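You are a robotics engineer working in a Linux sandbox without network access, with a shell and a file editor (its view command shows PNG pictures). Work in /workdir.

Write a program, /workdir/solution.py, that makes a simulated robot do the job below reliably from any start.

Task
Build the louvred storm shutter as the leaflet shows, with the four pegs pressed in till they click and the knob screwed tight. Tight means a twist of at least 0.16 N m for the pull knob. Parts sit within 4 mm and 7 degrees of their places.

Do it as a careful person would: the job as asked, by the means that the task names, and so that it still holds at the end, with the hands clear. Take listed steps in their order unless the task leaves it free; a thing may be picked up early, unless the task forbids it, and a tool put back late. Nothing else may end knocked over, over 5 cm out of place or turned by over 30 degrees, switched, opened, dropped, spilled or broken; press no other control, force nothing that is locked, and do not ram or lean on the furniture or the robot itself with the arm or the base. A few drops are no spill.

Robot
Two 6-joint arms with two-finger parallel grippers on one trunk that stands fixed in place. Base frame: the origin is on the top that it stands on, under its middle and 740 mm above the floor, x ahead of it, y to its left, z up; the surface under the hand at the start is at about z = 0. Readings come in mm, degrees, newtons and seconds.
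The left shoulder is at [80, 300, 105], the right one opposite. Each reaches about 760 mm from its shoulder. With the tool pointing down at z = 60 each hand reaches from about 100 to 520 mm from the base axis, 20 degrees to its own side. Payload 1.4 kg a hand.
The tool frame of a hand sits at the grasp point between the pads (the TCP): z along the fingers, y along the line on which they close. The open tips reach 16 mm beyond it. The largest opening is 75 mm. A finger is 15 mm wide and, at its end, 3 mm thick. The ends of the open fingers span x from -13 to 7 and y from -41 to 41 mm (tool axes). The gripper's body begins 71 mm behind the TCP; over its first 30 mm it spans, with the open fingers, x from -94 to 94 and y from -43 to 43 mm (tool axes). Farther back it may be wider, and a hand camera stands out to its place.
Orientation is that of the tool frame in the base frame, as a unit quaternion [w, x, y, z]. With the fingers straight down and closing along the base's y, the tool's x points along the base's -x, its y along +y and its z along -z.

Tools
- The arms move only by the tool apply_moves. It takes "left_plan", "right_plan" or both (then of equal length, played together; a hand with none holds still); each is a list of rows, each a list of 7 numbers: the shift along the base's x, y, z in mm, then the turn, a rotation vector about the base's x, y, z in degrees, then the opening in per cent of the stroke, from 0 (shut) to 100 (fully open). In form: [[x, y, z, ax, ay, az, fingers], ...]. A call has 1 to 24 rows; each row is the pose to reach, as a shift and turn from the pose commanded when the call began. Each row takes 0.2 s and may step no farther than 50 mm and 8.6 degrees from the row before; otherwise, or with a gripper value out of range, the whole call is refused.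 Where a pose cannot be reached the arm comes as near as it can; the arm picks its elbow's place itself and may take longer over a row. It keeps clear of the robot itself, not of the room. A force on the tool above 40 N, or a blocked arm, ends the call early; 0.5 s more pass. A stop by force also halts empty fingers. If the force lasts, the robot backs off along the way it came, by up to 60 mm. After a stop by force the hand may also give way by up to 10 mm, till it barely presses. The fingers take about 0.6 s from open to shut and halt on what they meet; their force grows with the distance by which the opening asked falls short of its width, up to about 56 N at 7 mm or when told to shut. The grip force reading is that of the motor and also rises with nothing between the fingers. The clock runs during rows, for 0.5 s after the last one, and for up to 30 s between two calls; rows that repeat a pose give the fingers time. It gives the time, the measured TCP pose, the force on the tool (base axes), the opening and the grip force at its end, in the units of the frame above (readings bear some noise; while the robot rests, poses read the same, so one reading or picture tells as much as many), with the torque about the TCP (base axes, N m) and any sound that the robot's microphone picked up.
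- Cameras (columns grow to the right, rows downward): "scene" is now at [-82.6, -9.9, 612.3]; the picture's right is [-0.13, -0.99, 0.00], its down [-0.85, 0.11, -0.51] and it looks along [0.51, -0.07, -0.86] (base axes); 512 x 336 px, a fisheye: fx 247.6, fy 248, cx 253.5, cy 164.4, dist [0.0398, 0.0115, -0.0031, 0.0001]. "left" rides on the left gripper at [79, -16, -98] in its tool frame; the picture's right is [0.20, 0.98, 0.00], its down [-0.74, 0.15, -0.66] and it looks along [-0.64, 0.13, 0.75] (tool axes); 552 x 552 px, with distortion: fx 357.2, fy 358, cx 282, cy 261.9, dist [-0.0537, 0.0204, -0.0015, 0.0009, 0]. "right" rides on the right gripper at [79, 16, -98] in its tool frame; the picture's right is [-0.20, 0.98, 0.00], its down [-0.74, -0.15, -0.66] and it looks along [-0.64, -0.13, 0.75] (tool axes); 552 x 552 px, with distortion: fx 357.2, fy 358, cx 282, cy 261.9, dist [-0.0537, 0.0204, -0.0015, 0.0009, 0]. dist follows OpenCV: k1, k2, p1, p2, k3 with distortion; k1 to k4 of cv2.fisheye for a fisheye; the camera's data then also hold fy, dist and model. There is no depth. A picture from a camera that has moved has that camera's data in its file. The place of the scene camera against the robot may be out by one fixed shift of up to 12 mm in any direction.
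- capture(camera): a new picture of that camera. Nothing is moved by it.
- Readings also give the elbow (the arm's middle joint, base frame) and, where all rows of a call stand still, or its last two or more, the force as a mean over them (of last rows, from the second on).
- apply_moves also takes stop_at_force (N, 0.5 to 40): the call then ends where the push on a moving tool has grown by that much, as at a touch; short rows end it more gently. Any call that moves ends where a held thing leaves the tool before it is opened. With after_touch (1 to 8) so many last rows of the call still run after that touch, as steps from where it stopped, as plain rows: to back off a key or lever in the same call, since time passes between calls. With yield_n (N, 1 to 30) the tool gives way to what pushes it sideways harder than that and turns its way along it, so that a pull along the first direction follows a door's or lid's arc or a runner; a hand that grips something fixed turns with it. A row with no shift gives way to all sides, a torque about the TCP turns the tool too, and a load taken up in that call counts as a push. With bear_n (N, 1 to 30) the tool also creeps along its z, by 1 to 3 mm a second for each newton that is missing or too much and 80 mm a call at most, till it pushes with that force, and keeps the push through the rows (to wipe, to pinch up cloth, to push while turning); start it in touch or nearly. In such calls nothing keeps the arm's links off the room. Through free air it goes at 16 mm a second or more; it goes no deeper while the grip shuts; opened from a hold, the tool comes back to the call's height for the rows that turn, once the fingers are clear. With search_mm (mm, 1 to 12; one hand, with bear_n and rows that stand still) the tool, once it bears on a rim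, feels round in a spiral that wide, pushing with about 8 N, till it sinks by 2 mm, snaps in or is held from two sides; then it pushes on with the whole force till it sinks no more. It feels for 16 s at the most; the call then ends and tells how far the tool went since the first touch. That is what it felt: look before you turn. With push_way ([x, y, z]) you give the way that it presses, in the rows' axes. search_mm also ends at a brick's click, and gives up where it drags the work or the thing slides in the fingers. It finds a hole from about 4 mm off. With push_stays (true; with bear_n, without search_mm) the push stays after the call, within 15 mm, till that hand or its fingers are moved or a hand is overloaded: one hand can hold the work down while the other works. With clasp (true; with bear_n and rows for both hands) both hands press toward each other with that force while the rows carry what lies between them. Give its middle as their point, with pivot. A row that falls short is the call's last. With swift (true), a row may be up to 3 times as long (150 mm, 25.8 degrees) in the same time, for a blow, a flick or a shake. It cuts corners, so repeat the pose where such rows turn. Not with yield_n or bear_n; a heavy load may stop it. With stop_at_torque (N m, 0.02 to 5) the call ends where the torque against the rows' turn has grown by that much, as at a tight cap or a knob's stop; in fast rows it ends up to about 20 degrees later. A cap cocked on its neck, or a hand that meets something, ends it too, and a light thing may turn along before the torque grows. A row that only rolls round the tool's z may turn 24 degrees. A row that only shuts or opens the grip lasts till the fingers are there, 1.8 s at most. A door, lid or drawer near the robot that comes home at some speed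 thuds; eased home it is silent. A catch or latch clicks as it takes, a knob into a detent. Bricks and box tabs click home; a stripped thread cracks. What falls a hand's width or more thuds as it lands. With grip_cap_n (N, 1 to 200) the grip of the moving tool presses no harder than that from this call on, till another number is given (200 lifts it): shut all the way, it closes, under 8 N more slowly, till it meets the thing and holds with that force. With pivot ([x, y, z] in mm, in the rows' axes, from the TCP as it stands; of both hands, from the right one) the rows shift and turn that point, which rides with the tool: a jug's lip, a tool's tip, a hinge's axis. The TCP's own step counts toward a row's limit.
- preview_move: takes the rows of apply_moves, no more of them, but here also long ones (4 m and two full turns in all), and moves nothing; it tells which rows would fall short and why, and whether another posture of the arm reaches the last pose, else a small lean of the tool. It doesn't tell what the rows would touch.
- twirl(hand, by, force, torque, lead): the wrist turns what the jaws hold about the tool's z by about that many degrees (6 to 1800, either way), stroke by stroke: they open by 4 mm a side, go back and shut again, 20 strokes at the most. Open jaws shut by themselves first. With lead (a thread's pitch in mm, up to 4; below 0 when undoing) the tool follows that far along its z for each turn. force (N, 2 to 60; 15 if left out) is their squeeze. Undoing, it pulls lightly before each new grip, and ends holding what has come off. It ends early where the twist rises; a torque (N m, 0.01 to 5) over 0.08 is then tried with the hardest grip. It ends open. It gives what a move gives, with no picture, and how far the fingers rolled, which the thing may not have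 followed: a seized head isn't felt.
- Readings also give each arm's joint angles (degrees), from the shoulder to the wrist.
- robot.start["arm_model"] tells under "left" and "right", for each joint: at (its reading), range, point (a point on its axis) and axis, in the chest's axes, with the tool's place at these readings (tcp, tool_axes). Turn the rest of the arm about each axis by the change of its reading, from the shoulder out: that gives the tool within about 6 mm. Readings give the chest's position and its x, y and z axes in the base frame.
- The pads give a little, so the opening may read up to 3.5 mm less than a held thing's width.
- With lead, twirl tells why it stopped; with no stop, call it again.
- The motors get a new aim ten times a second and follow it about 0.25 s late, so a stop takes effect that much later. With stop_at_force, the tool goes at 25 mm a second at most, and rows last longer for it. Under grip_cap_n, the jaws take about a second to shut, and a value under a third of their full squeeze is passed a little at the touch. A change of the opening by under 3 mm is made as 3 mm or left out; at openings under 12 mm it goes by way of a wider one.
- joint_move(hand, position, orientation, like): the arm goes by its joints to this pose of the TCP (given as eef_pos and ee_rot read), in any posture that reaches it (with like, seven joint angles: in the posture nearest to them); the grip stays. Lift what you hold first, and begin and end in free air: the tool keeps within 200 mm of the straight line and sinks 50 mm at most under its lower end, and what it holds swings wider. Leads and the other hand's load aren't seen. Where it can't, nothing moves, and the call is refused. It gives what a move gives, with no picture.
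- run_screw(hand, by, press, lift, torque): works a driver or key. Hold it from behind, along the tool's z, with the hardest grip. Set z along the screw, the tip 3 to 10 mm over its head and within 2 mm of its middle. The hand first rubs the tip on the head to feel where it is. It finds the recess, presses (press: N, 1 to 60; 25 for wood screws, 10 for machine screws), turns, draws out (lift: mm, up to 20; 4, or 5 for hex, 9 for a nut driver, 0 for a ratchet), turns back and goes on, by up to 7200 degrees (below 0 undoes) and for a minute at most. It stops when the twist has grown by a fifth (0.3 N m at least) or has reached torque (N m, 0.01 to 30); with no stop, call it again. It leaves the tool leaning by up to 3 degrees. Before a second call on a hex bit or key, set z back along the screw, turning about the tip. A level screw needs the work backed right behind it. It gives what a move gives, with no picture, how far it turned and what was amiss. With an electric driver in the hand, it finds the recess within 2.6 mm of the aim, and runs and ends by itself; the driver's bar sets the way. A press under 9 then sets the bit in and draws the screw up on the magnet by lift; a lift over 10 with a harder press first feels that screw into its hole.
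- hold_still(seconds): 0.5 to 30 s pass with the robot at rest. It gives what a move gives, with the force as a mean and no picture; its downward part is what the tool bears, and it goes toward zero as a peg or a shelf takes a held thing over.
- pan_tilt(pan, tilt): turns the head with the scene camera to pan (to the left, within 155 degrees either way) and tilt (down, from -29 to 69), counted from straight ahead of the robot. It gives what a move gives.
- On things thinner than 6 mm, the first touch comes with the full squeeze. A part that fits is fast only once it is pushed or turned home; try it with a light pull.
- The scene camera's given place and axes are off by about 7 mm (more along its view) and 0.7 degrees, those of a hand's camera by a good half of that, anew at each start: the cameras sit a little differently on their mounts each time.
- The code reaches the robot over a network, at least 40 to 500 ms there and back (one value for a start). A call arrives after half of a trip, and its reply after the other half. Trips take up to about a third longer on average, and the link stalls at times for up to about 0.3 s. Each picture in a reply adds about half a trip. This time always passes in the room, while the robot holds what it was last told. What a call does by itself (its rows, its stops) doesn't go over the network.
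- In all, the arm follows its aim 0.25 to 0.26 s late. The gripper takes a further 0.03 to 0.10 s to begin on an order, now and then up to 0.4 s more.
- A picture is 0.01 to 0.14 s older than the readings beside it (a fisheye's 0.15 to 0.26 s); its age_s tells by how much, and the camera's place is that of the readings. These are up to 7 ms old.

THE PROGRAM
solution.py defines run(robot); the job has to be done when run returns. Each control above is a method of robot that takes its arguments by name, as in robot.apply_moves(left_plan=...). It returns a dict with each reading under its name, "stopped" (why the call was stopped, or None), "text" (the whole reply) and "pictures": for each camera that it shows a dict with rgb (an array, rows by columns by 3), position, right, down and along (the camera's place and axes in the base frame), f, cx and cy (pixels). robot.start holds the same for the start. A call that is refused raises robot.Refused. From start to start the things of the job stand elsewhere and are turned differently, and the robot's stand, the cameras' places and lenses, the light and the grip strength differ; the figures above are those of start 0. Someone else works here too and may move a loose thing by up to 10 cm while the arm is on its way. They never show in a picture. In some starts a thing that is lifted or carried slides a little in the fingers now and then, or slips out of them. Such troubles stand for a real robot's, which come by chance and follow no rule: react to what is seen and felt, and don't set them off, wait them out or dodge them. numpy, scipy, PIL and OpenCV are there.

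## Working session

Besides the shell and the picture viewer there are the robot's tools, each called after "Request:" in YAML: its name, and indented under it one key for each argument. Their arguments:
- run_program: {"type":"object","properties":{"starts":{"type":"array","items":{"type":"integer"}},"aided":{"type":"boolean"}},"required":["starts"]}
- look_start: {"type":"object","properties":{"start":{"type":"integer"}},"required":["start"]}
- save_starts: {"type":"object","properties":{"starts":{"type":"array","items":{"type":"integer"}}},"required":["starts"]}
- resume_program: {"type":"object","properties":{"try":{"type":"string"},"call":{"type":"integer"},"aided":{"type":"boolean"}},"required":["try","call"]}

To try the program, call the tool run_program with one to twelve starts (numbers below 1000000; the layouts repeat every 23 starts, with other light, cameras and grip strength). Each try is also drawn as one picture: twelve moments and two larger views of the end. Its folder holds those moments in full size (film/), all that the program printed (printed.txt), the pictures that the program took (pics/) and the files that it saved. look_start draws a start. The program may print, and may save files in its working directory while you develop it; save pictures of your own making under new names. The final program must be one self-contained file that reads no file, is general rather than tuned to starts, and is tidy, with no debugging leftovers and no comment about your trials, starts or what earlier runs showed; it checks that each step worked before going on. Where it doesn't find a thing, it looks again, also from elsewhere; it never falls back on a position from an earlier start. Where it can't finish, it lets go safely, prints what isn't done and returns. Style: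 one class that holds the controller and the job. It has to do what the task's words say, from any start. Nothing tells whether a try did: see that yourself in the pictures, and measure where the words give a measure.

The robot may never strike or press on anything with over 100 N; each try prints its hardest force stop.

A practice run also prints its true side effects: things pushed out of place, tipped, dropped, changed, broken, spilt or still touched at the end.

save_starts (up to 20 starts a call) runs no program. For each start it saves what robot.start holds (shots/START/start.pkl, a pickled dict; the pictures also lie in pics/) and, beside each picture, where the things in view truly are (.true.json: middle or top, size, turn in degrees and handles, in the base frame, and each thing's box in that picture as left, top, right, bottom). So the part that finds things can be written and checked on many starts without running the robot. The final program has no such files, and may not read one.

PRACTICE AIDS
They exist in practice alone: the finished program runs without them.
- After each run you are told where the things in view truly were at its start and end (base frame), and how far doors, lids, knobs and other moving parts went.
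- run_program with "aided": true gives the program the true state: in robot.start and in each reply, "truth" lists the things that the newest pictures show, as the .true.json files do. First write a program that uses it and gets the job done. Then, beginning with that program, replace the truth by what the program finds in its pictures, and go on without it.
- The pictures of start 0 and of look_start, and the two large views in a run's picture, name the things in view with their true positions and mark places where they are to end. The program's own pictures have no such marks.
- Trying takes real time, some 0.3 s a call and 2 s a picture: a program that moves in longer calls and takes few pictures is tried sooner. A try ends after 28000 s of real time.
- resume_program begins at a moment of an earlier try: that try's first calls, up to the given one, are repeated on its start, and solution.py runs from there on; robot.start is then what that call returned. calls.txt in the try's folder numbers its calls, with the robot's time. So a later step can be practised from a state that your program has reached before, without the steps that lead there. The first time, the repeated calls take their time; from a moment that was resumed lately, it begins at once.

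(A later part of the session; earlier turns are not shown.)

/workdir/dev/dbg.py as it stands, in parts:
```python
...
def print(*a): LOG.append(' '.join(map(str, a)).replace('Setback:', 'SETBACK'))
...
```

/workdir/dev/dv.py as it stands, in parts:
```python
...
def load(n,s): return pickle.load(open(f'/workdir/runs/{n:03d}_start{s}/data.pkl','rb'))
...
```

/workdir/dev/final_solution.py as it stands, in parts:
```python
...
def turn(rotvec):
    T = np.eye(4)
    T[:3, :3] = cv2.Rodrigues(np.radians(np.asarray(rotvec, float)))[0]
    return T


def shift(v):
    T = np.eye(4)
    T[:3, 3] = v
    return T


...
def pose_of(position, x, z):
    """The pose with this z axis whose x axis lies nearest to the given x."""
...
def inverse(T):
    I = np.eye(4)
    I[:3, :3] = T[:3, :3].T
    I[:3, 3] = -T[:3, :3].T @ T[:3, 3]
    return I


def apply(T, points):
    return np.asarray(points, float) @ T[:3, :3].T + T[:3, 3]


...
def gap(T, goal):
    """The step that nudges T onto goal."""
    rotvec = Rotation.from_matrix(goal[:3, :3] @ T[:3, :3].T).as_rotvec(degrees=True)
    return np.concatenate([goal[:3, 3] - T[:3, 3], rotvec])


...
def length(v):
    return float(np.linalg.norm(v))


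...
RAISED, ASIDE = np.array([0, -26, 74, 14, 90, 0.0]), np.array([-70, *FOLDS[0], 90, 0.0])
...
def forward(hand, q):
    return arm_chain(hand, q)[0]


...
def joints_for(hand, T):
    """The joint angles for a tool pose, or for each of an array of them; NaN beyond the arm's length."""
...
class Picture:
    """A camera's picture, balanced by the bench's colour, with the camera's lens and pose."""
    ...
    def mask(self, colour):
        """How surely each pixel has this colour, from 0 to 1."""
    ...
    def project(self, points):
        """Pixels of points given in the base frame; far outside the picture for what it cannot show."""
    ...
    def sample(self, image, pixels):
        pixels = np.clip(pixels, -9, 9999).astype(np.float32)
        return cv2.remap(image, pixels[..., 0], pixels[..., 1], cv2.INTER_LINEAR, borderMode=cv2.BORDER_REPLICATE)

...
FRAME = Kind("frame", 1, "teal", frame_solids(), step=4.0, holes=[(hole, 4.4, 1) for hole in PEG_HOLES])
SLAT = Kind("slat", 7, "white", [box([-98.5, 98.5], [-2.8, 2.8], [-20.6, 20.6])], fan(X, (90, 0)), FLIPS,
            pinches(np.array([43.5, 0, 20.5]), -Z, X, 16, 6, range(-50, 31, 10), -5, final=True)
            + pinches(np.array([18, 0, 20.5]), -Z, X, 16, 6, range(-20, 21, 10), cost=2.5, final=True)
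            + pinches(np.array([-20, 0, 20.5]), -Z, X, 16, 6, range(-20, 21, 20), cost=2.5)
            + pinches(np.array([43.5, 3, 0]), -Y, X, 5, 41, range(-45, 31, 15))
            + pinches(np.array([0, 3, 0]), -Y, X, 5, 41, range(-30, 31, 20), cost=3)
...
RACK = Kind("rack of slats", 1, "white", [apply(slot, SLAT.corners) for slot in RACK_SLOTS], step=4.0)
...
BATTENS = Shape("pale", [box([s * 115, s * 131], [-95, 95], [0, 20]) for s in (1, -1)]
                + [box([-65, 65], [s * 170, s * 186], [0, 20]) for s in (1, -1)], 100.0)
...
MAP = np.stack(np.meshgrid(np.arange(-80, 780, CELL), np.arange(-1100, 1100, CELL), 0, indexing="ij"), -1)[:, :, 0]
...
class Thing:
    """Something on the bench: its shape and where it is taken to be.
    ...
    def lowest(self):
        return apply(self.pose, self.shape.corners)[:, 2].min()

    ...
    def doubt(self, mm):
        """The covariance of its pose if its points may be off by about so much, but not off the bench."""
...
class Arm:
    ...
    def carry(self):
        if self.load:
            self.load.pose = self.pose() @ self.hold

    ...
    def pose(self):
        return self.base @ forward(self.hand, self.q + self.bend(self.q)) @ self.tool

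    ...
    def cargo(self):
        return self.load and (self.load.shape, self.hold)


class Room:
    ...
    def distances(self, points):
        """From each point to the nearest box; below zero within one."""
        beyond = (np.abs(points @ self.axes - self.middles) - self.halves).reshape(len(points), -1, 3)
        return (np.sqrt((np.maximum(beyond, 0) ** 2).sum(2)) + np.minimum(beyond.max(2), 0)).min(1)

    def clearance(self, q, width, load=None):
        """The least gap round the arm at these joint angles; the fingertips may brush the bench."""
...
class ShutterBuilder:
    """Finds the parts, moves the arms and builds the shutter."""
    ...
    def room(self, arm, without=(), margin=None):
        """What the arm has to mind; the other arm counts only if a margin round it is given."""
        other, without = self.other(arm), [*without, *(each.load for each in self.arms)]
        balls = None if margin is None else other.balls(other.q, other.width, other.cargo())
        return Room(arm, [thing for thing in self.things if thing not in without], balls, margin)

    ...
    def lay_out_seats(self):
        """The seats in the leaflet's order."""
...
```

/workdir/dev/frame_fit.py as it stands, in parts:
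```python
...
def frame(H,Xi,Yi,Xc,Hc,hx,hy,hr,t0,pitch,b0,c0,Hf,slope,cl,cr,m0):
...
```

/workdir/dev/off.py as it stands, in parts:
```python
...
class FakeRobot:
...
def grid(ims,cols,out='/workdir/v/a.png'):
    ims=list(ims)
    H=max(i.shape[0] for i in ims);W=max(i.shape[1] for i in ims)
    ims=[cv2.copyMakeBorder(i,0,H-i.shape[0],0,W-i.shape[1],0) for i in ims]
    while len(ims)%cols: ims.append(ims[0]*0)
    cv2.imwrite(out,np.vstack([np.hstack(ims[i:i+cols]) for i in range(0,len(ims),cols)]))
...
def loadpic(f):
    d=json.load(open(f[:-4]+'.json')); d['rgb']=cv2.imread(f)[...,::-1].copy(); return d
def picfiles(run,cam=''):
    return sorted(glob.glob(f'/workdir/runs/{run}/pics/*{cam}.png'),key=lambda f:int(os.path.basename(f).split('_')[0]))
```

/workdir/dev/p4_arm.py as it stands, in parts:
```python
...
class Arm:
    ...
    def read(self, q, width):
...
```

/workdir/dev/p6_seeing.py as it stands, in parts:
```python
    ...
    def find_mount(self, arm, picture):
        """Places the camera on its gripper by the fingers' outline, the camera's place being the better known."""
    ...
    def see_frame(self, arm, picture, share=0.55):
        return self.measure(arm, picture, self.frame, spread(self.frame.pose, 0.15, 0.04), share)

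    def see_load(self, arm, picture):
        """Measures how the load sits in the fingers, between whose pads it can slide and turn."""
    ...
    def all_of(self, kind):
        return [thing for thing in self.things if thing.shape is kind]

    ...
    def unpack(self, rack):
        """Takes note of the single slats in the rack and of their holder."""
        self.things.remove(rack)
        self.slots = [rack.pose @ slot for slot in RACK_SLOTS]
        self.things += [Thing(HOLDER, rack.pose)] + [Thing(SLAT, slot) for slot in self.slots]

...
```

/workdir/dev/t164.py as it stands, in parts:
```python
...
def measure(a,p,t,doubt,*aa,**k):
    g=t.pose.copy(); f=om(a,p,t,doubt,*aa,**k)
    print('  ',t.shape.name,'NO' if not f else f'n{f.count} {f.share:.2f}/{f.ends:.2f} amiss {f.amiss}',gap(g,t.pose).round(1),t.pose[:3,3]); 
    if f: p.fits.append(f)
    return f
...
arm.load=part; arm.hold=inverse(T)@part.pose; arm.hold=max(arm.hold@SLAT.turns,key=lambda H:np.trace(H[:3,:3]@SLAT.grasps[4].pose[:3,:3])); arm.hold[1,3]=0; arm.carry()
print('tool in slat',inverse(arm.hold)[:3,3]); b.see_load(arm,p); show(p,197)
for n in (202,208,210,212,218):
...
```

View /workdir/v/a.png

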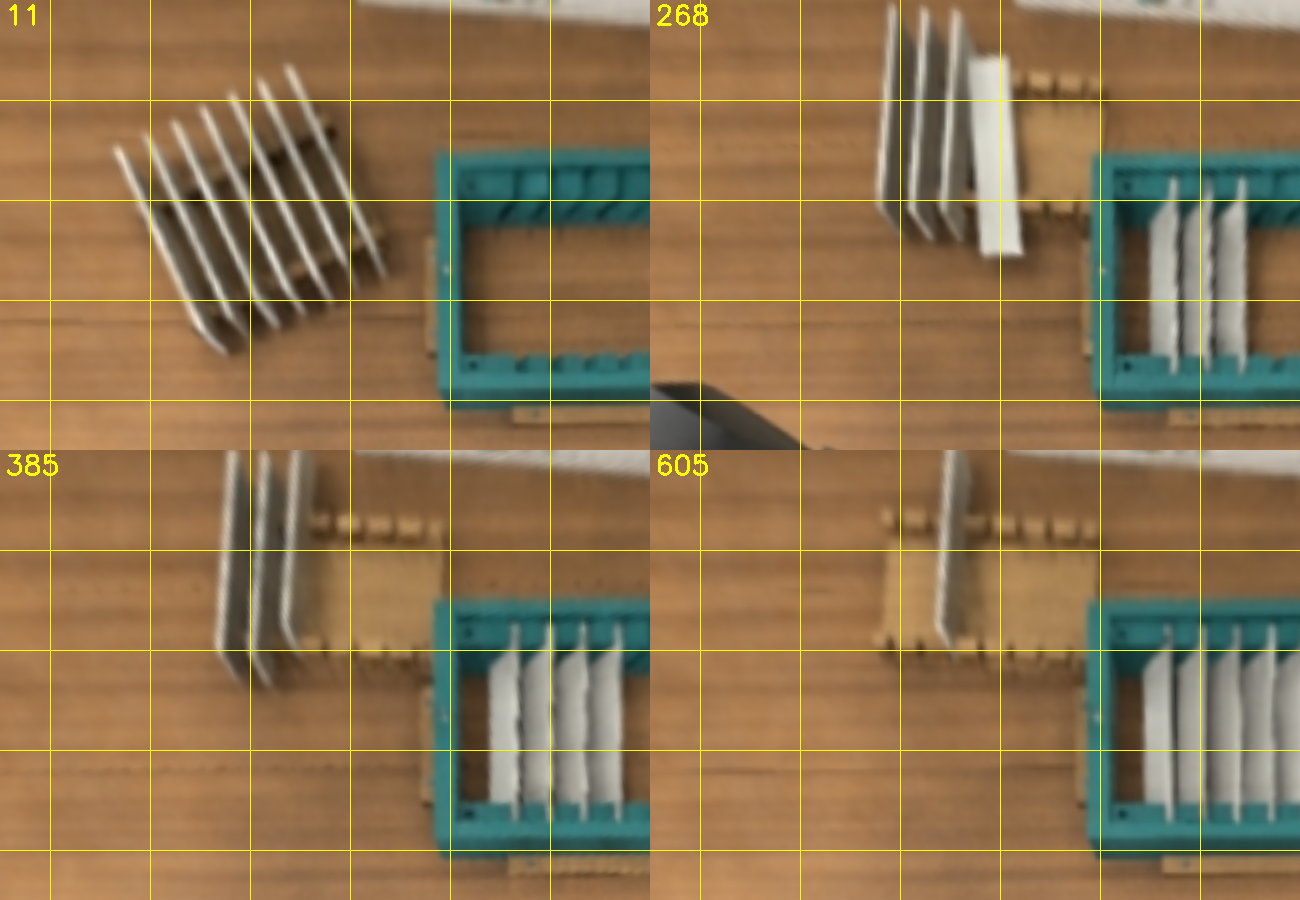

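```bash
cd /workdir/dev; python - <<'E'
import cv2,numpy as np
ims=[]
for n in ('177_left','184_left','191_left','240_left','245_left','257_left'):
    im=cv2.imread(f'../runs/064_start183/pics/{n}.png')[::-1,::-1].copy(); cv2.putText(im,n,(4,22),0,.8,(0,255,255),2); ims.append(im)
cv2.imwrite('../v/a.png',np.vstack([np.hstack(ims[:3]),np.hstack(ims[3:])]))
E
cat p5_motion.py
```

```text
# ---------------------------------------------------------------- the controller and the job

class Setback(Exception):
    """A step did not work out; the job takes stock and has another go."""


class Place:
    """Where a part is taken or let go, with its equivalent poses there."""

    def __init__(self, kind, pose):
        if kind.round and abs(pose[2, 2]) < 0.9:
            lying = min(kind.rests, key=lambda rest: abs(rest[2, 2] - pose[2, 2]) + (abs(rest[2, 2]) > 0.9))
            pose = pose_of(pose[:3, 3], Z, unit(pose[:3, 2] * [1, 1, 0]) * lying[2, 0] + lying[2, 2] * Z)
        elif kind.round:
            pose = pose_of(pose[:3, 3], X, pose[2, 2] * Z)
        self.kind, self.pose, self.poses = kind, pose, pose @ kind.turns

    def away(self, T):
        """The shift by which a tool at T lifts the part away: out of a slot or hole, or else backwards too."""
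        if self.kind is SLAT:
            return 60 * steepest(T)
        return 40 * Z if self.pose[2, 3] > COMB_TOP else 30 * (Z - T[:3, 2])


class Seat(Place):
    """Where a part belongs (home), over the seats beneath it; it is let go so many millimetres short of that."""

    def __init__(self, name, kind, home, up, short, lift, beneath=()):
        super().__init__(kind, shift(up * short) @ home)
        self.name, self.home, self.up, self.lift, self.beneath = name, home, up, lift, beneath
        self.part, self.done = None, False

    def away(self, T):
        return self.up * self.lift

    def misfit(self, part):
        """The step from home to where the part is, in the axes of the part."""
        pose = max(inverse(self.home) @ part.pose @ self.kind.turns, key=np.trace)
        return gap(np.eye(4), pose) * [1, 1, 1, 1, 1, not self.kind.round]

    def offset(self):
        """At a peg's seat: by how much the strip's hole lies beside the frame's."""
        holes = apply(self.beneath[0].part.pose, np.outer([-136.2, 136.2], X))
        return min((holes - self.home[:3, 3]) * [1, 1, 0], key=length)

    def holds(self, part):
        threaded = self.kind is not PEG or length(self.offset()) < 8
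        return threaded and (np.abs(self.misfit(part)) < SEATED[self.kind][1]).all()


class ShutterBuilder:
    """Finds the parts, moves the arms and builds the shutter."""

    def __init__(self, robot):
        self.robot, self.random = robot, np.random.default_rng(0)
        self.arms = [Arm(hand) for hand in HANDS]
        self.things, self.seats, self.guard = [Thing(TRUNK, np.eye(4))], [], Room(None, [Thing(GUARDED, np.eye(4))])
        self.frame, self.bench = None, np.ones(MAP.shape[:2], bool)
        self.balances, self.grippers, self.slots, self.lost = {}, {}, [], set()
        self.outlooks = itertools.cycle([(0, 0), (-20, -55), (15, 0), (0, -55), (-20, 0)])
        self.mirages, self.haunts, self.searched = [], [], []
        self.scene_error, self.clicked, self.attempt, self.fussy = 0.0, False, 1, True
        self.take_readings(robot.start)

    # ------------------------------------------------------------ moving

    def take_readings(self, reply):
        for arm in self.arms:
            arm.read(np.delete(reply[arm.hand + "_joint angles"], 2), reply[arm.hand + "_width"])
        self.clicked |= "snap" in reply["text"] or "click" in reply["text"]
        return reply

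    def other(self, arm):
        return self.arms[arm is self.arms[0]]

    def reset_aim(self, arm):
        """Makes the arm's command known exactly, by sending it to where it is."""
        arm.aim = forward(arm.hand, arm.q + arm.lag(arm.q, np.zeros(6)))
        x, y, z, w = Rotation.from_matrix(arm.aim[:3, :3]).as_quat().tolist()
        try:
            self.take_readings(self.robot.joint_move(hand=arm.hand, position=arm.aim[:3, 3].tolist(),
                                                     orientation=[w, x, y, z], like=np.insert(arm.q, 2, 0).tolist()))
            arm.aim_known = True
        except self.robot.Refused:
            pass

    def play(self, arm, aims, **options):
        """Commands these joint angles, one set a row, and gives the last reply."""
        poses = [forward(arm.hand, q) for q in aims]
        while poses:
            steps = [gap(arm.aim, T) for T in poses[:24]]
            steps = list(itertools.takewhile(lambda step: length(step[3:]) < 110, steps))
            rows = [[*step.tolist(), arm.opening / 0.75] for step in steps]
            try:
                reply = self.take_readings(self.robot.apply_moves(**{arm.hand + "_plan": rows}, **options))
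            except self.robot.Refused as refusal:
                self.reset_aim(arm)
                raise Setback(f"a move of the {arm.hand} arm was refused: {refusal}") from None
            arm.aim, poses = poses[len(rows) - 1], poses[len(rows):]
            if reply["stopped"] or "out of reach" in reply["text"]:
                for each in self.arms if reply["stopped"] else [arm]:
                    each.aim, each.aim_known = forward(each.hand, each.q), False
                arm.barred.append(arm.q)
                raise Setback(f"the {arm.hand} arm was stopped: {reply['stopped'] or 'out of reach'}")
        return reply

    def sweep(self, arm, aims, pace=1.0, **options):
        """Eases the command along these joint angles; at pace 1 the rows are as long as they may be."""
        aims = [joints_for(arm.hand, arm.aim), *aims]
        fine = np.vstack([aims[0]] + [np.linspace(a, b, int(np.abs(b - a).max() / 2) + 2)[1:]
                                      for a, b in zip(aims, aims[1:])])
        poses = [forward(arm.hand, q) for q in fine]
        sizes = [max(length(step[:3]) / 44, length(step[3:]) / 7) for step in map(gap, poses, poses[1:])]
        progress = np.cumsum([0, *np.maximum(sizes, np.abs(np.diff(fine, axis=0)).max(1) / 9) + 1e-6])
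        t = np.linspace(0, 1, math.ceil(1.5 * progress[-1] / pace) + 1)[1:]
        at = progress[-1] * np.append(t * t * (3 - 2 * t), 1)
        return self.play(arm, np.column_stack([np.interp(at, progress, column) for column in fine.T]), **options)

    def follow(self, arm, path, pace=1.0, free=True):
        """Takes the joints through the path, each commanded ahead by its friction; a slow move takes that up first."""
        aims, last = [], arm.q
        lead = joints_for(arm.hand, arm.aim) - arm.q
        for q in path:
            moving = np.abs(q - last) > 0.07
            arm.way = np.where(moving, np.sign(q - last), arm.way)
            lead = np.where(moving, arm.lag(q, arm.way), lead)
            if pace < 0.35 and not aims:
                aims.append(last + lead)
            last = np.where(moving, q, last)
            aims.append(last + lead)
        reply = self.sweep(arm, aims, pace)
        if free and arm.aim_known:
            arm.learn_lag(path[-1], moving)
        return reply

    def glide(self, arm, goal, pace=0.3, free=True):
        """Takes the tool along a straight line."""
        start = arm.pose()
        step = gap(start, goal)
        count = math.ceil(max(length(step[:3]) / 4, length(step[3:]) / 1.5, 1))
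        path = [arm.joints(nudged(start, step * (n + 1) / count)) for n in range(count)]
        if min(map(joint_room, path)) < min(1.0, joint_room(arm.q) - 1):
            raise Setback(f"the {arm.hand} arm cannot reach")
        return self.follow(arm, path, pace, free)

    def rise(self, arm, step):
        """Shifts the tool by the step, or by as much of it as the joints allow."""
        goals = [shift(step * share) @ arm.pose() for share in (1.0, 0.8, 0.6, 0.4)]
        self.glide(arm, next((T for T in goals if joint_room(arm.joints(T)) > 1), goals[-1]), 0.4, free=False)

    def settle(self, arm, goal, tolerance=0.8):
        """Brings the tool to within so many millimetres of the goal, or as near as the joints' friction lets it."""
        for count in range(10):
            step = gap(arm.pose(), goal)
            if max(length(step[:3]), 3 * length(step[3:])) < tolerance + 0.04 * count ** 2:
                return
            self.glide(arm, goal, 0.5)

    def grip(self, arm, opening, **options):
        """Sets the fingers' opening (mm), with the joints' commands slack so that the arm stays put."""
        arm.opening = opening
        self.play(arm, [arm.q + arm.lag(arm.q, np.zeros(6))] * 4, **options)

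    # ------------------------------------------------------------ finding ways

    def room(self, arm, without=(), margin=None):
        """What the arm has to mind; the other arm counts only if a margin round it is given."""
        other, without = self.other(arm), [*without, *(each.load for each in self.arms)]
        balls = None if margin is None else other.balls(other.q, other.width, other.cargo())
        return Room(arm, [thing for thing in self.things if thing not in without], balls, margin)

    def balks(self, arm, path, opening, alone=False):
        """For each leg of a path: whether the robot would hold the arm back there, to keep clear of itself."""
        count, plans = 24 // len(path), {}
        for each, legs in [(arm, path), (self.other(arm), [ASIDE] * len(path))][:1 + alone]:
            rows = [[0.0] * 7]
            for a, b in zip([each.q, *legs], legs):
                for q in np.linspace(a, b, count + 1)[1:]:
                    step = gap(each.aim, forward(each.hand, q + each.lag(q, np.sign(b - a))))
                    both_ways = step[3:], step[3:] - 360 * unit(step[3:] + 1e-9)
                    rotvec = min(both_ways, key=lambda way: length(way - rows[-1][3:6]))
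                    rows.append([*step[:3].tolist(), *rotvec.tolist(), opening / 0.75])
            plans[each.hand + "_plan"] = rows[1:]
        try:
            text = self.robot.preview_move(**plans)["text"]
        except self.robot.Refused:
            text = ""
        short = re.search(arm.hand + r" hand would fall short: row ([\d, ]+)[^)]*would meet", text)
        return np.isin(range(len(path)), [(int(row) - 1) // count for row in short[1].split(",")] if short else [])

    def balks_at(self, arm, postures, opening):
        """The same for the steps between these postures, wherever the arm is now and with the other one aside."""
        above = np.array([postures[0][0], -20, 90, 70, 90, postures[0][5]])
        return self.balks(arm, [above, *postures], opening, alone=True)[2:]

    def route(self, arm, goal, room, berth=30):
        """Joint angles that lead to the goal, so many millimetres clear of everything on the way; or None."""
        width, load, ends = arm.opening if not arm.load else arm.width, arm.cargo(), (arm.q, goal)
        tight = [(forward(arm.hand, q)[:3, 3], room.clearance(q, width, load)) for q in ends]
        weights = np.array([1.0, 1.0, 0.8, 0.45, 0.4, 0.3])

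        def clear(a, b):
            for q in np.linspace(a, b, int(np.abs((b - a) * weights).sum() / 2.5) + 2)[1:]:
                place = forward(arm.hand, q)[:3, 3]
                if joint_room(q) < min(4, joint_room(a), joint_room(b)) - 0.5:
                    return False
                eased = [(length(place - end), end[2], clearance) for end, clearance in tight]
                if place[2] < min(110, *(z + 0.3 * far - 6 for far, z, _ in eased)):
                    return False
                if room.clearance(q, width, load) < min(berth, *(free + 0.15 * far - 4 for far, _, free in eased)):
                    return False
            return True

        nodes = [*ends] + [q - np.array(lift) for q in ends
                           for lift in ([0, 7, 0, 0, 0, 0], [0, 18, 0, -8, 0, 0], [0, 35, -8, -20, 0, 0])]
        nodes += [np.array([q[0], *fold, 90, roll]) for q in ends for fold in FOLDS for roll in (arm.q[5], goal[5])]
        nodes += arm.trail[-6:]
        for _ in range(900 // berth):
            nodes.append(arm.q + (goal - arm.q) * self.random.uniform(size=6)
                         + self.random.normal([0, -20, 0, 0, 0, 0], [15, 15, 20, 20, 20, 20]))
        nodes = np.array(nodes[:2] + [q for q in nodes[2:] if joint_room(q) > 4])
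        costs = cdist(nodes * weights, nodes * weights) + 3
        for _ in range(6):
            path = cheapest_path(costs, lambda a, b: costs[a, b] if clear(nodes[a], nodes[b]) else math.inf, 300)
            if path is None:
                break
            barred = np.flatnonzero(self.balks(arm, nodes[path[1:]], width))
            if not len(barred):
                return nodes[path[1:]]
            costs[path[barred[0]], path[barred[0] + 1]] = math.inf
        return None

    def travel(self, arm, goal, together=False):
        """Takes the arm to these joint angles; the other arm makes way unless the two work together."""
        if joint_room(goal) < 1:
            raise Setback(f"the {arm.hand} arm cannot reach")
        if not together:
            self.make_way(arm, np.linspace(arm.q, goal, 5))
        for margin, berth in ((12, 30), (12, 15)) if together else ((45, 30), (20, 30), (20, 15)):
            path = self.route(arm, goal, self.room(arm, margin=margin), berth)
            if path is not None:
                break
            if not together:
                self.make_way(arm, np.linspace(arm.q, goal, 5), math.inf)
        else:
            raise Setback(f"the {arm.hand} arm finds no free way")
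        arm.trail += [arm.q, *path[:-1]]
        self.follow(arm, path)
        if not arm.aim_known or np.abs(arm.q - goal).max() > 2:
            self.reset_aim(arm)
            self.follow(arm, [goal], 0.5)

    def make_way(self, arm, postures, near=130.0):
        """Folds the other arm out of the way if it is near this one in any of these postures."""
        other, mine = self.other(arm), np.vstack([arm.balls(q, arm.width, arm.cargo()) for q in postures])

        def crowding(q):
            balls = other.balls(q, other.width, other.cargo())
            return np.exp(-(cdist(balls[:, :3], mine[:, :3]) - balls[:, 3:] - mine[:, 3]).min(1) / 30).sum()

        if between(mine, other.balls(other.q, other.width, other.cargo())) < near:
            goals = [np.array([azimuth, *FOLDS[0], 90, 0.0]) for azimuth in (0, -35, -70, 35)]
            for goal in sorted(goals, key=lambda q: crowding(q) + abs(q[0]) / 1000):
                helps = crowding(goal) < 0.8 * crowding(other.q)
                path = self.route(other, goal, self.room(other, margin=30)) if helps else None
                if path is not None:
                    self.follow(other, path)
                    return

    def ease(self, arm, tools):
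        """For an array of tool poses: how awkward they are by the joints' limits and the bench alone; inf if barred."""
        q = arm.joints(tools, rough=True)
        body = tool_balls(arm.hand, 30, np.eye(4))
        body = body[body[:, 2] < -50]
        height = (tools[..., 2, :3] @ body[:, :3].T + tools[..., 2, 3:] - body[:, 3]).min(-1)
        slack = np.where((height > 0) & (tools[..., 2, 2] < 0), joint_room(q), 0)
        return np.where(slack > 4, 15 / np.maximum(slack, 1) + (q[..., 5] / 150) ** 2, np.inf)

    def effort(self, arm, room, T, aways, width):
        """How awkward it is to work at the tool pose T and to leave by these shifts; inf where it cannot be done."""
        tools = np.array([shift(away) @ T for away in (np.zeros(3), *aways)])
        awkward = self.ease(arm, tools).max()
        if awkward == math.inf:
            return math.inf
        postures = arm.joints(tools, rough=True)
        clearance = min(room.clearance(q, width) for q in postures)
        balls = np.vstack([tool_balls(arm.hand, width, forward(arm.hand, q)) for q in postures])
        guarded = (self.guard.distances(balls[:, :3]) - balls[:, 3]).min()
        if clearance < -2:
            return math.inf
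        if guarded < 20 or postures[:, 2].max() > 130:
            inward = shift(12 * unit((arm_base(arm.hand) - T[:3, 3]) * [1, 1, 0])) @ tools[1::-1]
            balks = self.balks_at(arm, [postures[-1], *postures, *arm.joints(inward, rough=True)], width)
            if balks[:-2].any():
                return math.inf
            awkward += 4 * balks[-2:].any()
        awkward += 2 / (1 + clearance) if clearance > 0 else 2 - 3 * clearance
        return awkward + max(12 - guarded, 0) / 4 + sum(6 * math.exp(-length(postures[0] - q) / 20) for q in arm.barred)
```

View /workdir/v/a.png

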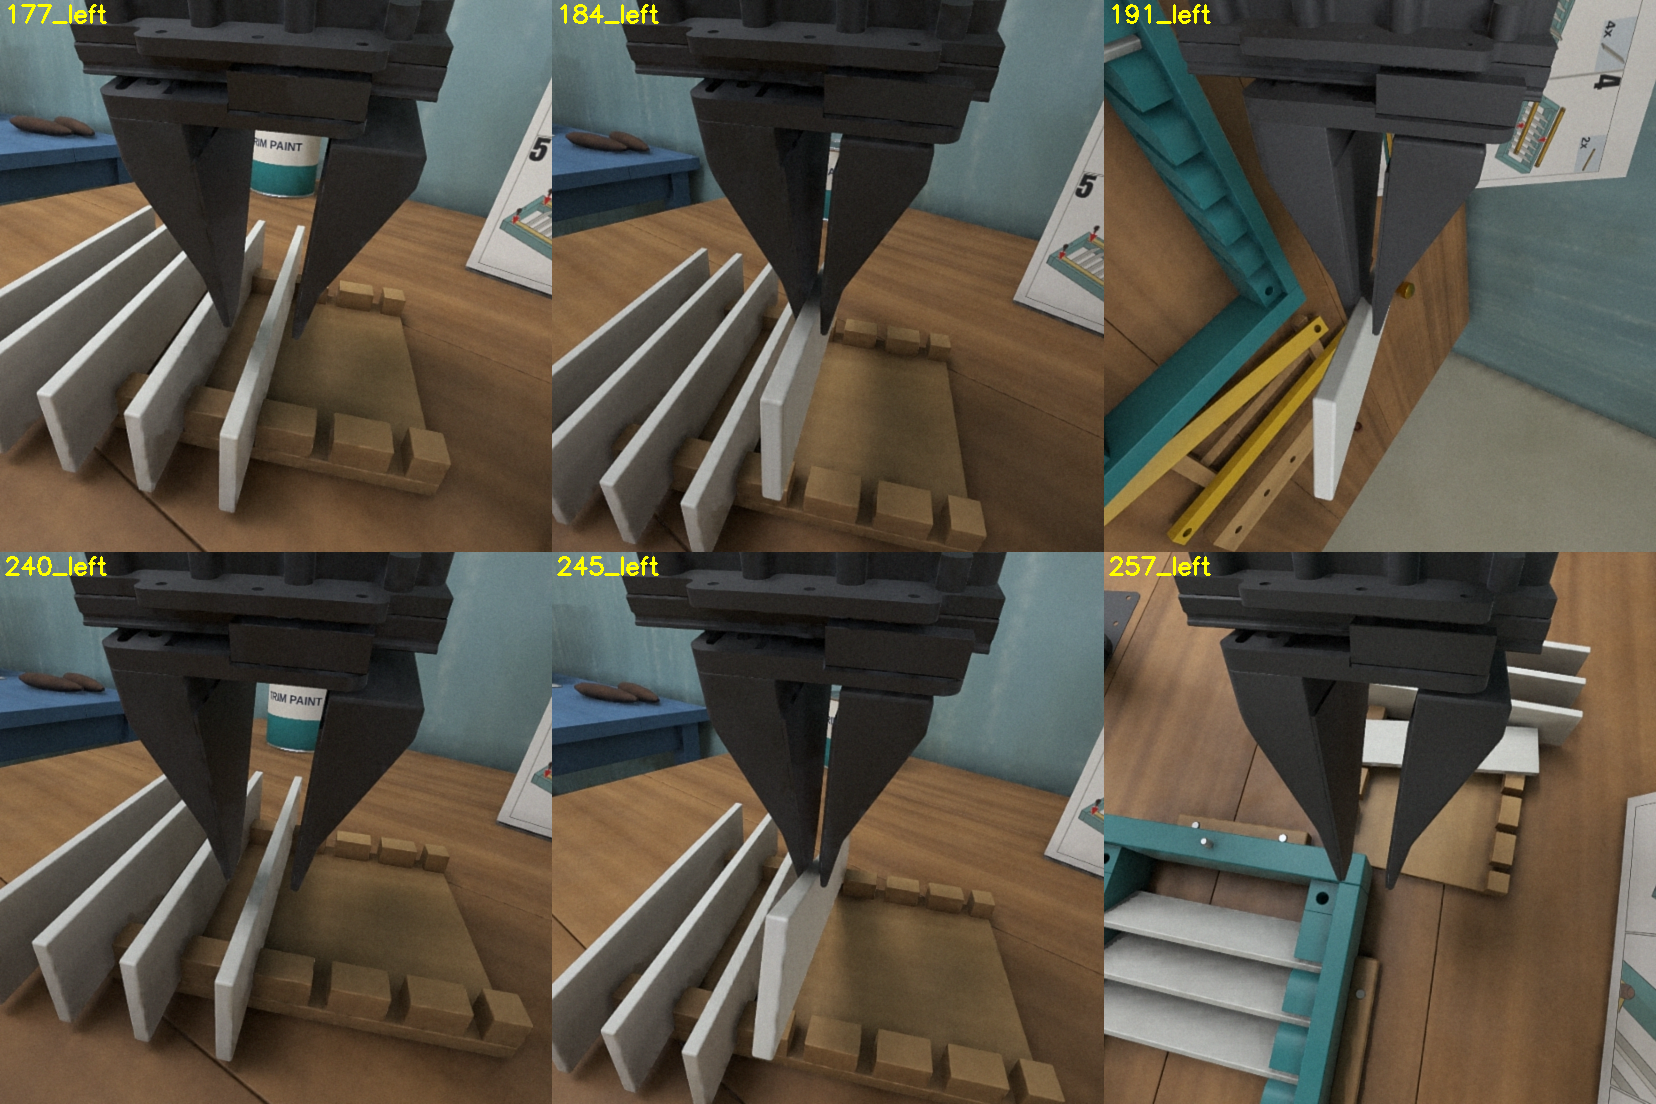

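```bash
cd /workdir/dev; cat p4_arm.py | sed -n 60,203p; cat > t183.py <<'E'
exec(open('off.py').read())
R='/workdir/runs/064_start183/pics/'
def campose(d): return pose_of(d['position'],d['right'],d['along'])
b=ShutterBuilder(FakeRobot(RAISED)); arm=b.arms[0]
st=pickle.load(open('/workdir/runs/062_start167/store.pkl','rb')); e=[e for e in st if e['hand']=='left'][-1]
M0=inverse(forward('left',e['q']))@campose(e['data']); print(M0)
d0=loadpic(R+'000_left.png'); print(d0.keys())
E
python t183.py; cat ../runs/064_start183/pics/245_left.json
```

```text
        return apply(self.pose, self.shape.boxes.reshape(-1, 3))

    def doubt(self, mm):
        """The covariance of its pose if its points may be off by about so much, but not off the bench."""
        squares = self.shape.corners ** 2
        levers = np.sqrt((squares.sum(1)[:, None] - squares).max(0))
        degrees = np.minimum(np.degrees(0.6 * mm / levers), 12 if self.shape.round else 3)
        if self.shape not in PARTS:
            return spread(self.pose, [mm, mm, 0.4], degrees * [0.05, 0.05, 1])
        doubt = spread(self.pose, mm, degrees)
        if self.lowest() < 1.5 and self.shape.round:
            doubt[2, 2] = 0.1
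        return doubt

    def ground(self):
        """Lifts each end that seems sunk into the bench."""
        heights = apply(self.pose, self.shape.corners)[:, 2]
        ahead, behind = (min(heights[self.shape.corners[:, 0] * s > 0].min(), 0) for s in (1, -1))
        tilt = cross(self.pose[:3, 0], Z) * math.degrees((behind - ahead) / (2 * self.shape.radius))
        self.pose = nudged(self.pose, np.append(np.zeros(3), tilt))
        self.pose[2, 3] -= min(self.lowest(), 0)


class Arm:
    """An arm's readings, command and load, with running estimates of its friction and of its errors.

    The errors are the state of a Kalman filter, six numbers each: joint offsets, a share of them that
    changes with posture, the joints' give under gravity, the step of the base and the step of the tool.
    """
    SPREADS = np.array([[1.5] * 6, [0.12] * 6, [0.01, 0.08, 0.08, 0.25, 0.3, 0.1], [10, 10, 5, 1, 1, 1],
                        [1, 1, 1, 0.3, 0.3, 0.3]])
    FRICTION = np.array([0.46, 0.45, 1.0, 1.45, 1.25, 1.0])
    SAG = np.array([0, -0.17, -0.17, 0, 0, 0])
    STIFFNESS = np.array([80.0, 80.0, 80.0, 10.0, 10.0, 10.0])
    BACKLASH = np.array([0.18, 0.06, 0.04, 0.06, 0.08, 0.06])

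    def __init__(self, hand):
        self.hand, self.mount = hand, nominal_mount(hand)
        self.errors, self.doubt = np.zeros((5, 6)), np.diag(self.SPREADS.ravel() ** 2)
        self.errors[2, 3:5] = 0.55
        self.base = self.tool = np.eye(4)
        self.q = self.aim = self.load = self.hold = self.grasp = None
        self.way, self.extra_lag = np.zeros(6), np.zeros((2, 6))
        self.width = self.opening = 75.0
        self.aim_known, self.barred, self.views, self.trail = False, [], [], []

    def read(self, q, width):
        moved = np.abs(q - (q if self.q is None else self.q)).sum()
        if moved > 0.3:
            keep = np.ones((5, 6))
            keep[1] = 0.8 * math.exp(-moved / 60)
            self.errors *= keep
            self.doubt *= np.outer(keep, keep)
            self.doubt += np.diag(((1 - keep ** 2) * self.SPREADS ** 2).ravel())
        self.q, self.width = q, width
        self.carry()

    def carry(self):
        if self.load:
            self.load.pose = self.pose() @ self.hold

    def bend(self, q):
        offset, drift, give = self.errors[:3]
        return offset + drift + give * gravity_torques(self.hand, q + offset) - self.BACKLASH * self.way

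    def pose(self):
        return self.base @ forward(self.hand, self.q + self.bend(self.q)) @ self.tool

    def joints(self, T, rough=False):
        """The readings at which the tool truly has this pose; rough ones can be had for an array of poses."""
        q = joints_for(self.hand, inverse(self.base) @ T @ inverse(self.tool))
        return q - (self.errors[0] if rough or np.isnan(q).any() else self.bend(q - self.errors[0]))

    def slopes(self, point):
        """The step, about this point, that the tool makes for one unit of each error."""
        T = self.pose()
        J = jacobian(self.hand, self.q + self.errors[0])
        return carried(point - T[:3, 3]) @ np.hstack([
            J, J, J * gravity_torques(self.hand, self.q), carried(T[:3, 3] - arm_base(self.hand)),
            np.kron(np.eye(2), T[:3, :3])])

    def correct(self, change):
        self.errors += change.reshape(5, 6)
        self.base = nudged(shift(arm_base(self.hand)), self.errors[3]) @ shift(-arm_base(self.hand))
        self.tool = nudged(np.eye(4), self.errors[4])
        self.carry()

    def lag(self, q, way):
        """By how much each joint's command has to lead it when it turns that way."""
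        friction = self.FRICTION + [0, 0.115 * abs(gravity_torques(self.hand, q)[1]), 0, 0, 0, 0]
        return self.SAG + way * (friction + np.where(way > 0, *self.extra_lag))

    def learn_lag(self, goal, moving):
        short = np.clip((goal - self.q) * self.way, -0.4, 0.4) * moving
        self.extra_lag += 0.55 * short * np.array([self.way > 0, self.way < 0])
        self.extra_lag = np.clip(self.extra_lag, -0.6 * self.FRICTION, 0.9 * self.FRICTION)

    def balls(self, q, width, load=None):
        """Balls (x, y, z, radius) that fill the gripper, the arm and, last, the load (shape, pose in hand)."""
        T, points, _ = arm_chain(self.hand, q + self.errors[0] + self.errors[1])
        balls = [tool_balls(self.hand, width, T @ self.tool),
                 [[*(points[a] + (points[b] - points[a]) * f), r] for a, b, f, r in LINK_BALLS]]
        if load:
            outline = apply(T @ self.tool @ load[1], load[0].points[::1 + len(load[0].points) // 30])
            balls.append(np.column_stack([outline, np.zeros(len(outline))]))
        balls = np.vstack(balls)
        balls[:, :3] = apply(self.base, balls[:, :3])
        return balls

    def play_in_grip(self, pose, mm, degrees):
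        """The covariance of a load's pose if it may slide along the pads, and tilt and swivel between them."""
        T = self.pose()
        lever = carried(pose[:3, 3] - apply(T, PAD))
        return lever @ spread(T, [mm, 0.3, mm], [*degrees, 0.4]) @ lever.T

    def cargo(self):
        return self.load and (self.load.shape, self.hold)


class Room:
    """The obstacles that one arm has to mind: boxes round things, the bench, and balls of the other arm."""

    def __init__(self, arm, things, balls=None, margin=0.0):
        boxes = [(inverse(thing.pose), low, high) for thing in things for low, high in thing.shape.boxes]
        self.axes = np.vstack([T[:3, :3] for T, _, _ in boxes]).T
        self.middles = np.concatenate([(low + high) / 2 - T[:3, 3] for T, low, high in boxes])
        self.halves = np.concatenate([(high - low) / 2 for _, low, high in boxes])
        self.arm, self.other, self.margin = arm, balls, margin

    def distances(self, points):
        """From each point to the nearest box; below zero within one."""
        beyond = (np.abs(points @ self.axes - self.middles) - self.halves).reshape(len(points), -1, 3)
        return (np.sqrt((np.maximum(beyond, 0) ** 2).sum(2)) + np.minimum(beyond.max(2), 0)).min(1)

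    def clearance(self, q, width, load=None):
        """The least gap round the arm at these joint angles; the fingertips may brush the bench."""
        balls = self.arm.balls(q, width, load)
        arm_end = TOOL_BALLS + len(LINK_BALLS)
        own, moving = balls[arm_end - 3:arm_end], np.delete(balls, range(TOOL_BALLS, arm_end), 0)
        free = np.delete(balls, [arm_end - 2, arm_end - 1], 0)
        heights, fingers = free[:, 2] - free[:, 3], 2 * len(FINGER_BALLS)
        least = min((self.distances(free[:, :3]) - free[:, 3]).min(), 4 * (heights[:fingers].min() + 2),
                    heights[fingers:].min(), between(moving, own))
        return least if self.other is None else min(least, between(balls, self.other) - self.margin)
[[  0.2   -0.74  -0.64  79.74]
 [  0.98   0.15   0.13 -16.34]
 [  0.    -0.66   0.75 -98.17]
 [  0.     0.     0.     1.  ]]
dict_keys(['position', 'right', 'down', 'along', 'f', 'cx', 'cy', 'fy', 'dist', 'model', 'age_s', 'rgb'])
{"position": [249.6, 218.5, 171.9], "right": [-0.5866, 0.8028, -0.1071], "down": [0.3094, 0.3444, 0.8863], "along": [0.7484, 0.4868, -0.4505], "f": 357.2, "cx": 282.0, "cy": 261.9, "fy": 358.0, "dist": [-0.0537, 0.0204, -0.0015, 0.0009, 0], "model": "radial", "age_s": 0.029}
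```

```bash
cd /workdir/dev; cat > t183.py <<'E'
exec(open('off.py').read())
R='/workdir/runs/064_start183/pics/'
def campose(d): return pose_of(d['position'],d['right'],d['along'])
b=ShutterBuilder(FakeRobot(RAISED)); arm=b.arms[0]
st=pickle.load(open('/workdir/runs/062_start167/store.pkl','rb')); e=[e for e in st if e['hand']=='left'][-1]
M=inverse(forward('left',e['q']))@campose(e['data'])
b.frame=Thing(FRAME,shift([313,-60,0])); b.things+=[b.frame,Thing(BATTENS,b.frame.pose)]; b.lay_out_seats()
def pic(n,w):
    d=loadpic(R+f'{n:03d}_left.png'); arm.read(joints_for('left',campose(d)@inverse(M)),w)
    p=Picture(d,arm.pose()@arm.mount,b.balances.get('left')); b.balances['left']=p.balance; p.fits=[]; return p
ims=[]
om=b.measure
def measure(a,p,t,doubt,*aa,**k):
    g=t.pose.copy(); f=om(a,p,t,doubt,*aa,**k)
    print('  ',t.shape.name,'NO' if not f else f'n{f.count} {f.share:.2f}/{f.ends:.2f} amiss {f.amiss}',gap(g,t.pose).round(1),t.pose[:3,3]); 
    if f: p.fits.append(f)
    return f
b.measure=measure
def show(p,n):
    im=np.clip(p.rgb[..., ::-1]*1.2,0,255).astype(np.uint8).copy()
    for f in p.fits:
        for x,g in zip(f.marks[0],f.marks[2]): cv2.circle(im,tuple(np.round(np.clip(x,-999,999)*8).astype(int).tolist()),10,(0,255,0) if g else (0,0,255),-1,cv2.LINE_AA,3)
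    im=im[::-1,::-1].copy(); cv2.putText(im,str(n),(5,24),0,.9,(0,255,255),2); ims.append(im)
for n in (17,20,25):
    p=pic(n,75)
    if n==17: print(b.find_mount(arm,p))
    b.see_frame(arm,p)
rack=Thing(RACK,shift([386,297,0])@turn(Z*25)); b.things.append(rack)
p=pic(49,75); b.measure(arm,p,rack,rack.doubt(3)); b.unpack(rack)
sl=sorted(b.all_of(SLAT),key=lambda s:s.pose[1,3])
for s in sl[:2]: b.things.remove(s)
for part,(n0,n1,n2,n3) in ((sl[2],(166,175,177,184)),(sl[3],(228,238,240,245))):
    for n,mm,w in ((n0,8,75 if n0==166 else 14),(n1,3,24),(n2,1,24)):
        p=pic(n,w); print(n,arm.pose()[:3,3],arm.pose()[:3,2]); b.measure(arm,p,part,part.doubt(mm))
    show(p,n)
    T=arm.pose()@shift(25*Z); print('tool in slat',(inverse(part.pose)@T)[:3,3])
    g=min(SLAT.grasps,key=lambda g:min(length(gap(part.pose@t@g.pose,T)*[1,1,1,2,2,2]) for t in SLAT.turns)); print('grasp',SLAT.grasps.index(g))
    p=pic(n3,5); print(n3,arm.pose()[:3,3],arm.pose()[:3,2],'rise',arm.pose()[:3,3]-T[:3,3])
    arm.load=part; arm.hold=inverse(g.pose); arm.grasp=g; arm.carry(); b.see_load(arm,p); show(p,n3)
    print('  lowest',part.lowest(),'axis',part.pose[:3,0],part.pose[:3,1],'clear',b.room(arm).distances(apply(part.pose,SLAT.points)).min(), b.room(arm).clearance(arm.q,5,arm.cargo()))
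    arm.load=None; b.things.remove(part)
grid(ims,2)
E
python t183.py
```

```text
True
   frame n631 0.97/0.99 amiss 3 [0. 0. 0. 0. 0. 0.] [313. -60.   0.]
   frame n657 0.95/0.96 amiss 18 [0. 0. 0. 0. 0. 0.] [313. -60.   0.]
   frame n799 0.93/0.90 amiss 51 [0. 0. 0. 0. 0. 0.] [313. -60.   0.]
   rack of slats n915 0.95/0.84 amiss 19 [-0.3  3.3  0.  -0.  -0.  -0.1] [385.7  300.26   0.02]
166 [389.48 329.31 193.97] [ 0.35 -0.6  -0.72]
   slat n217 0.95/1.00 amiss 0 [-0.3 -2.5 -0.1 -0.3 -0.2 -0.3] [398.46 269.65  28.39]
175 [337.22 241.95 104.59] [ 0.31  0.14 -0.94]
   slat n207 0.97/0.97 amiss 1 [-0.   1.1  1.2  0.3 -0.   0.2] [398.44 270.79  29.56]
177 [348.   249.18  73.27] [ 0.31  0.14 -0.94]
   slat n211 0.92/0.85 amiss 6 [-0.1  0.6 -0.2  0.1  0.   0.1] [398.39 271.37  29.39]
tool in slat [-46.31  -0.22  20.83]
grasp 3
184 [356.33 253.57 108.3 ] [ 0.31  0.15 -0.94] rise [-0.08  1.9  58.21]
   slat n95 0.97/1.00 amiss 0 [-0.2 -0.2  0.3  0.  -0.5 -0.1] [398.45 273.03  87.88]
  lowest 66.15374170442216 axis [-0.91 -0.42 -0.01] [ 0.42 -0.91  0.  ] clear 29.66057438483097 31.021452357035024
228 [354.74 347.54 195.06] [ 0.54 -0.02 -0.84]
   slat n76 1.00/1.00 amiss 0 [-0.7 -1.4 -0.3  0.3 -0.   0. ] [385.03 298.89  28.18]
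238 [327.64 270.47 105.1 ] [ 0.32  0.15 -0.94]
   slat n208 0.98/1.00 amiss 0 [ 0.9 -0.5  0.3 -0.2 -0.2 -0.4] [385.96 298.36  28.47]
240 [335.69 274.03  72.24] [ 0.31  0.15 -0.94]
   slat n218 0.92/0.93 amiss 3 [-0.   0.4 -0.1 -0.2 -0.1  0.1] [385.91 298.79  28.38]
tool in slat [-47.34  -2.19  20.74]
grasp 3
245 [342.26 280.82 107.56] [ 0.31  0.14 -0.94] rise [-1.44  3.75 58.62]
   slat NO [0. 0. 0. 0. 0. 0.] [384.55 300.26  86.6 ]
   slat NO [0. 0. 0. 0. 0. 0.] [384.55 300.26  86.6 ]
   slat n141 0.99/1.00 amiss 0 [ 0.1  0.1 -0.3  0.1 -0.  -0. ] [378.69 297.19  62.44]
  lowest 11.07414745868084 axis [-0.86 -0.39  0.32] [ 0.41 -0.91  0.01] clear -5.633019467883072 2.6091873421002045
```

View /workdir/v/a.png

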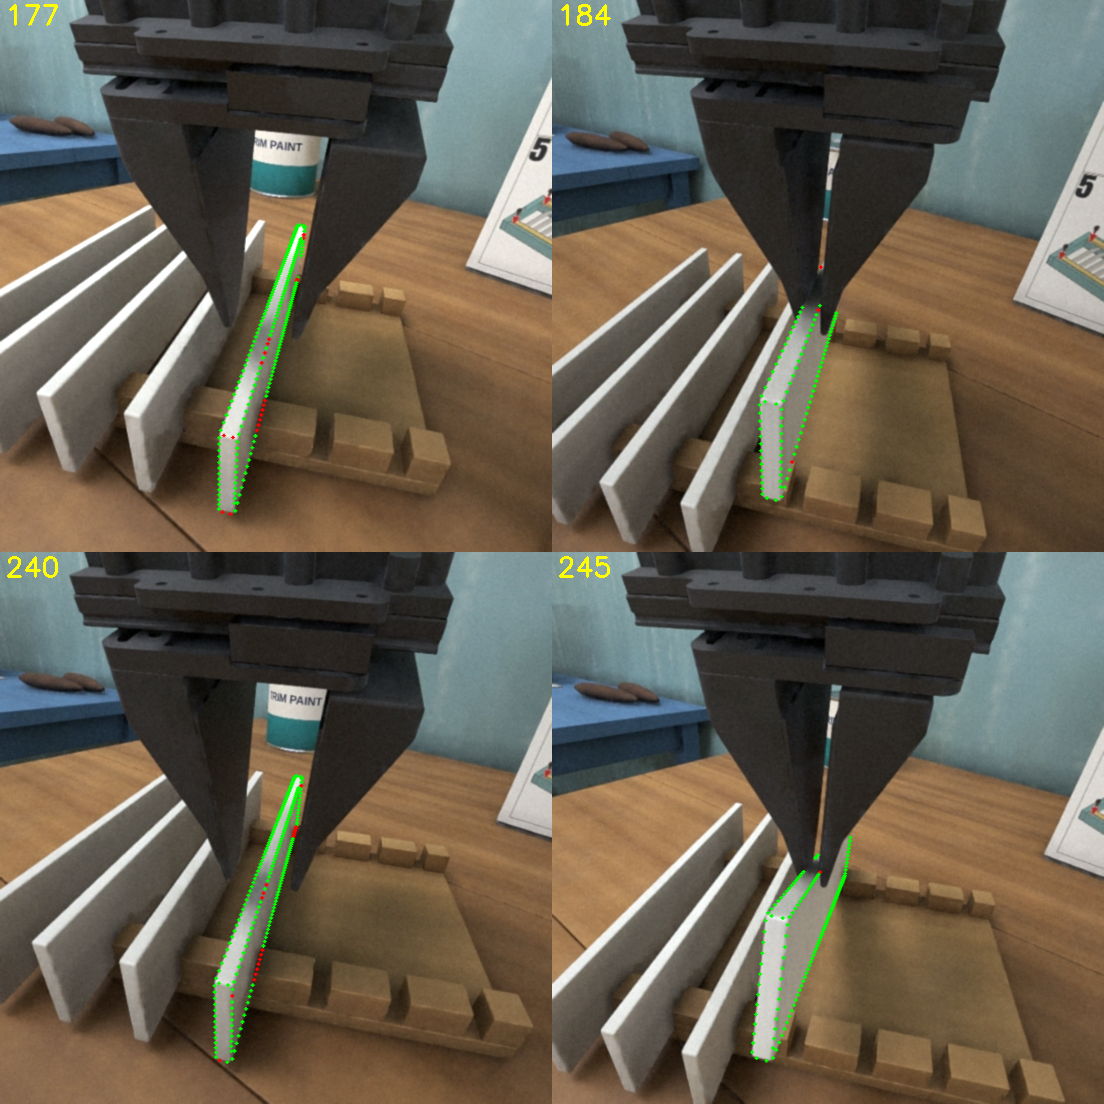

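```bash
cd /workdir/dev; cat > fx.py <<'E'
exec(open('off.py').read())
run=sys.argv[1]; ims=[]
for d in sorted(glob.glob(f'/workdir/runs/{run}_start*')):
    fs=picfiles(os.path.basename(d),'scene'); pair=[]
    for f in (fs[1],fs[-1]):
        e=loadpic(f); p=Picture(e,pose_of(e['position'],e['right'],e['along']))
        if not pair:
            m=p.sample(p.mask('teal'),p.project(MAP+40*Z))>0.5; m&=(MAP[...,0]>180)&(MAP[...,0]<450); c=np.median(MAP[m][:,1])
        G=np.stack(np.meshgrid(np.arange(560,60,-2.6),np.arange(c+520,c-520,-2.6),15.,indexing='ij'),-1)[:,:,0]
        im=np.clip(p.sample(p.rgb,p.project(G))[...,::-1]*1.3,0,255).astype(np.uint8).copy()
        for x in range(0,im.shape[0],38): im[x,::2]=(0,255,255)
        for y in range(0,im.shape[1],38): im[::2,y]=(0,255,255)
        cv2.putText(im,d[-3:],(5,20),0,.7,(255,255,255),2); pair.append(im[:192,:400])
    ims.append(np.vstack(pair+[np.zeros((8,400,3),np.uint8)]))
grid(ims,4)
E
python fx.py 064
```

```text
(no output)
```

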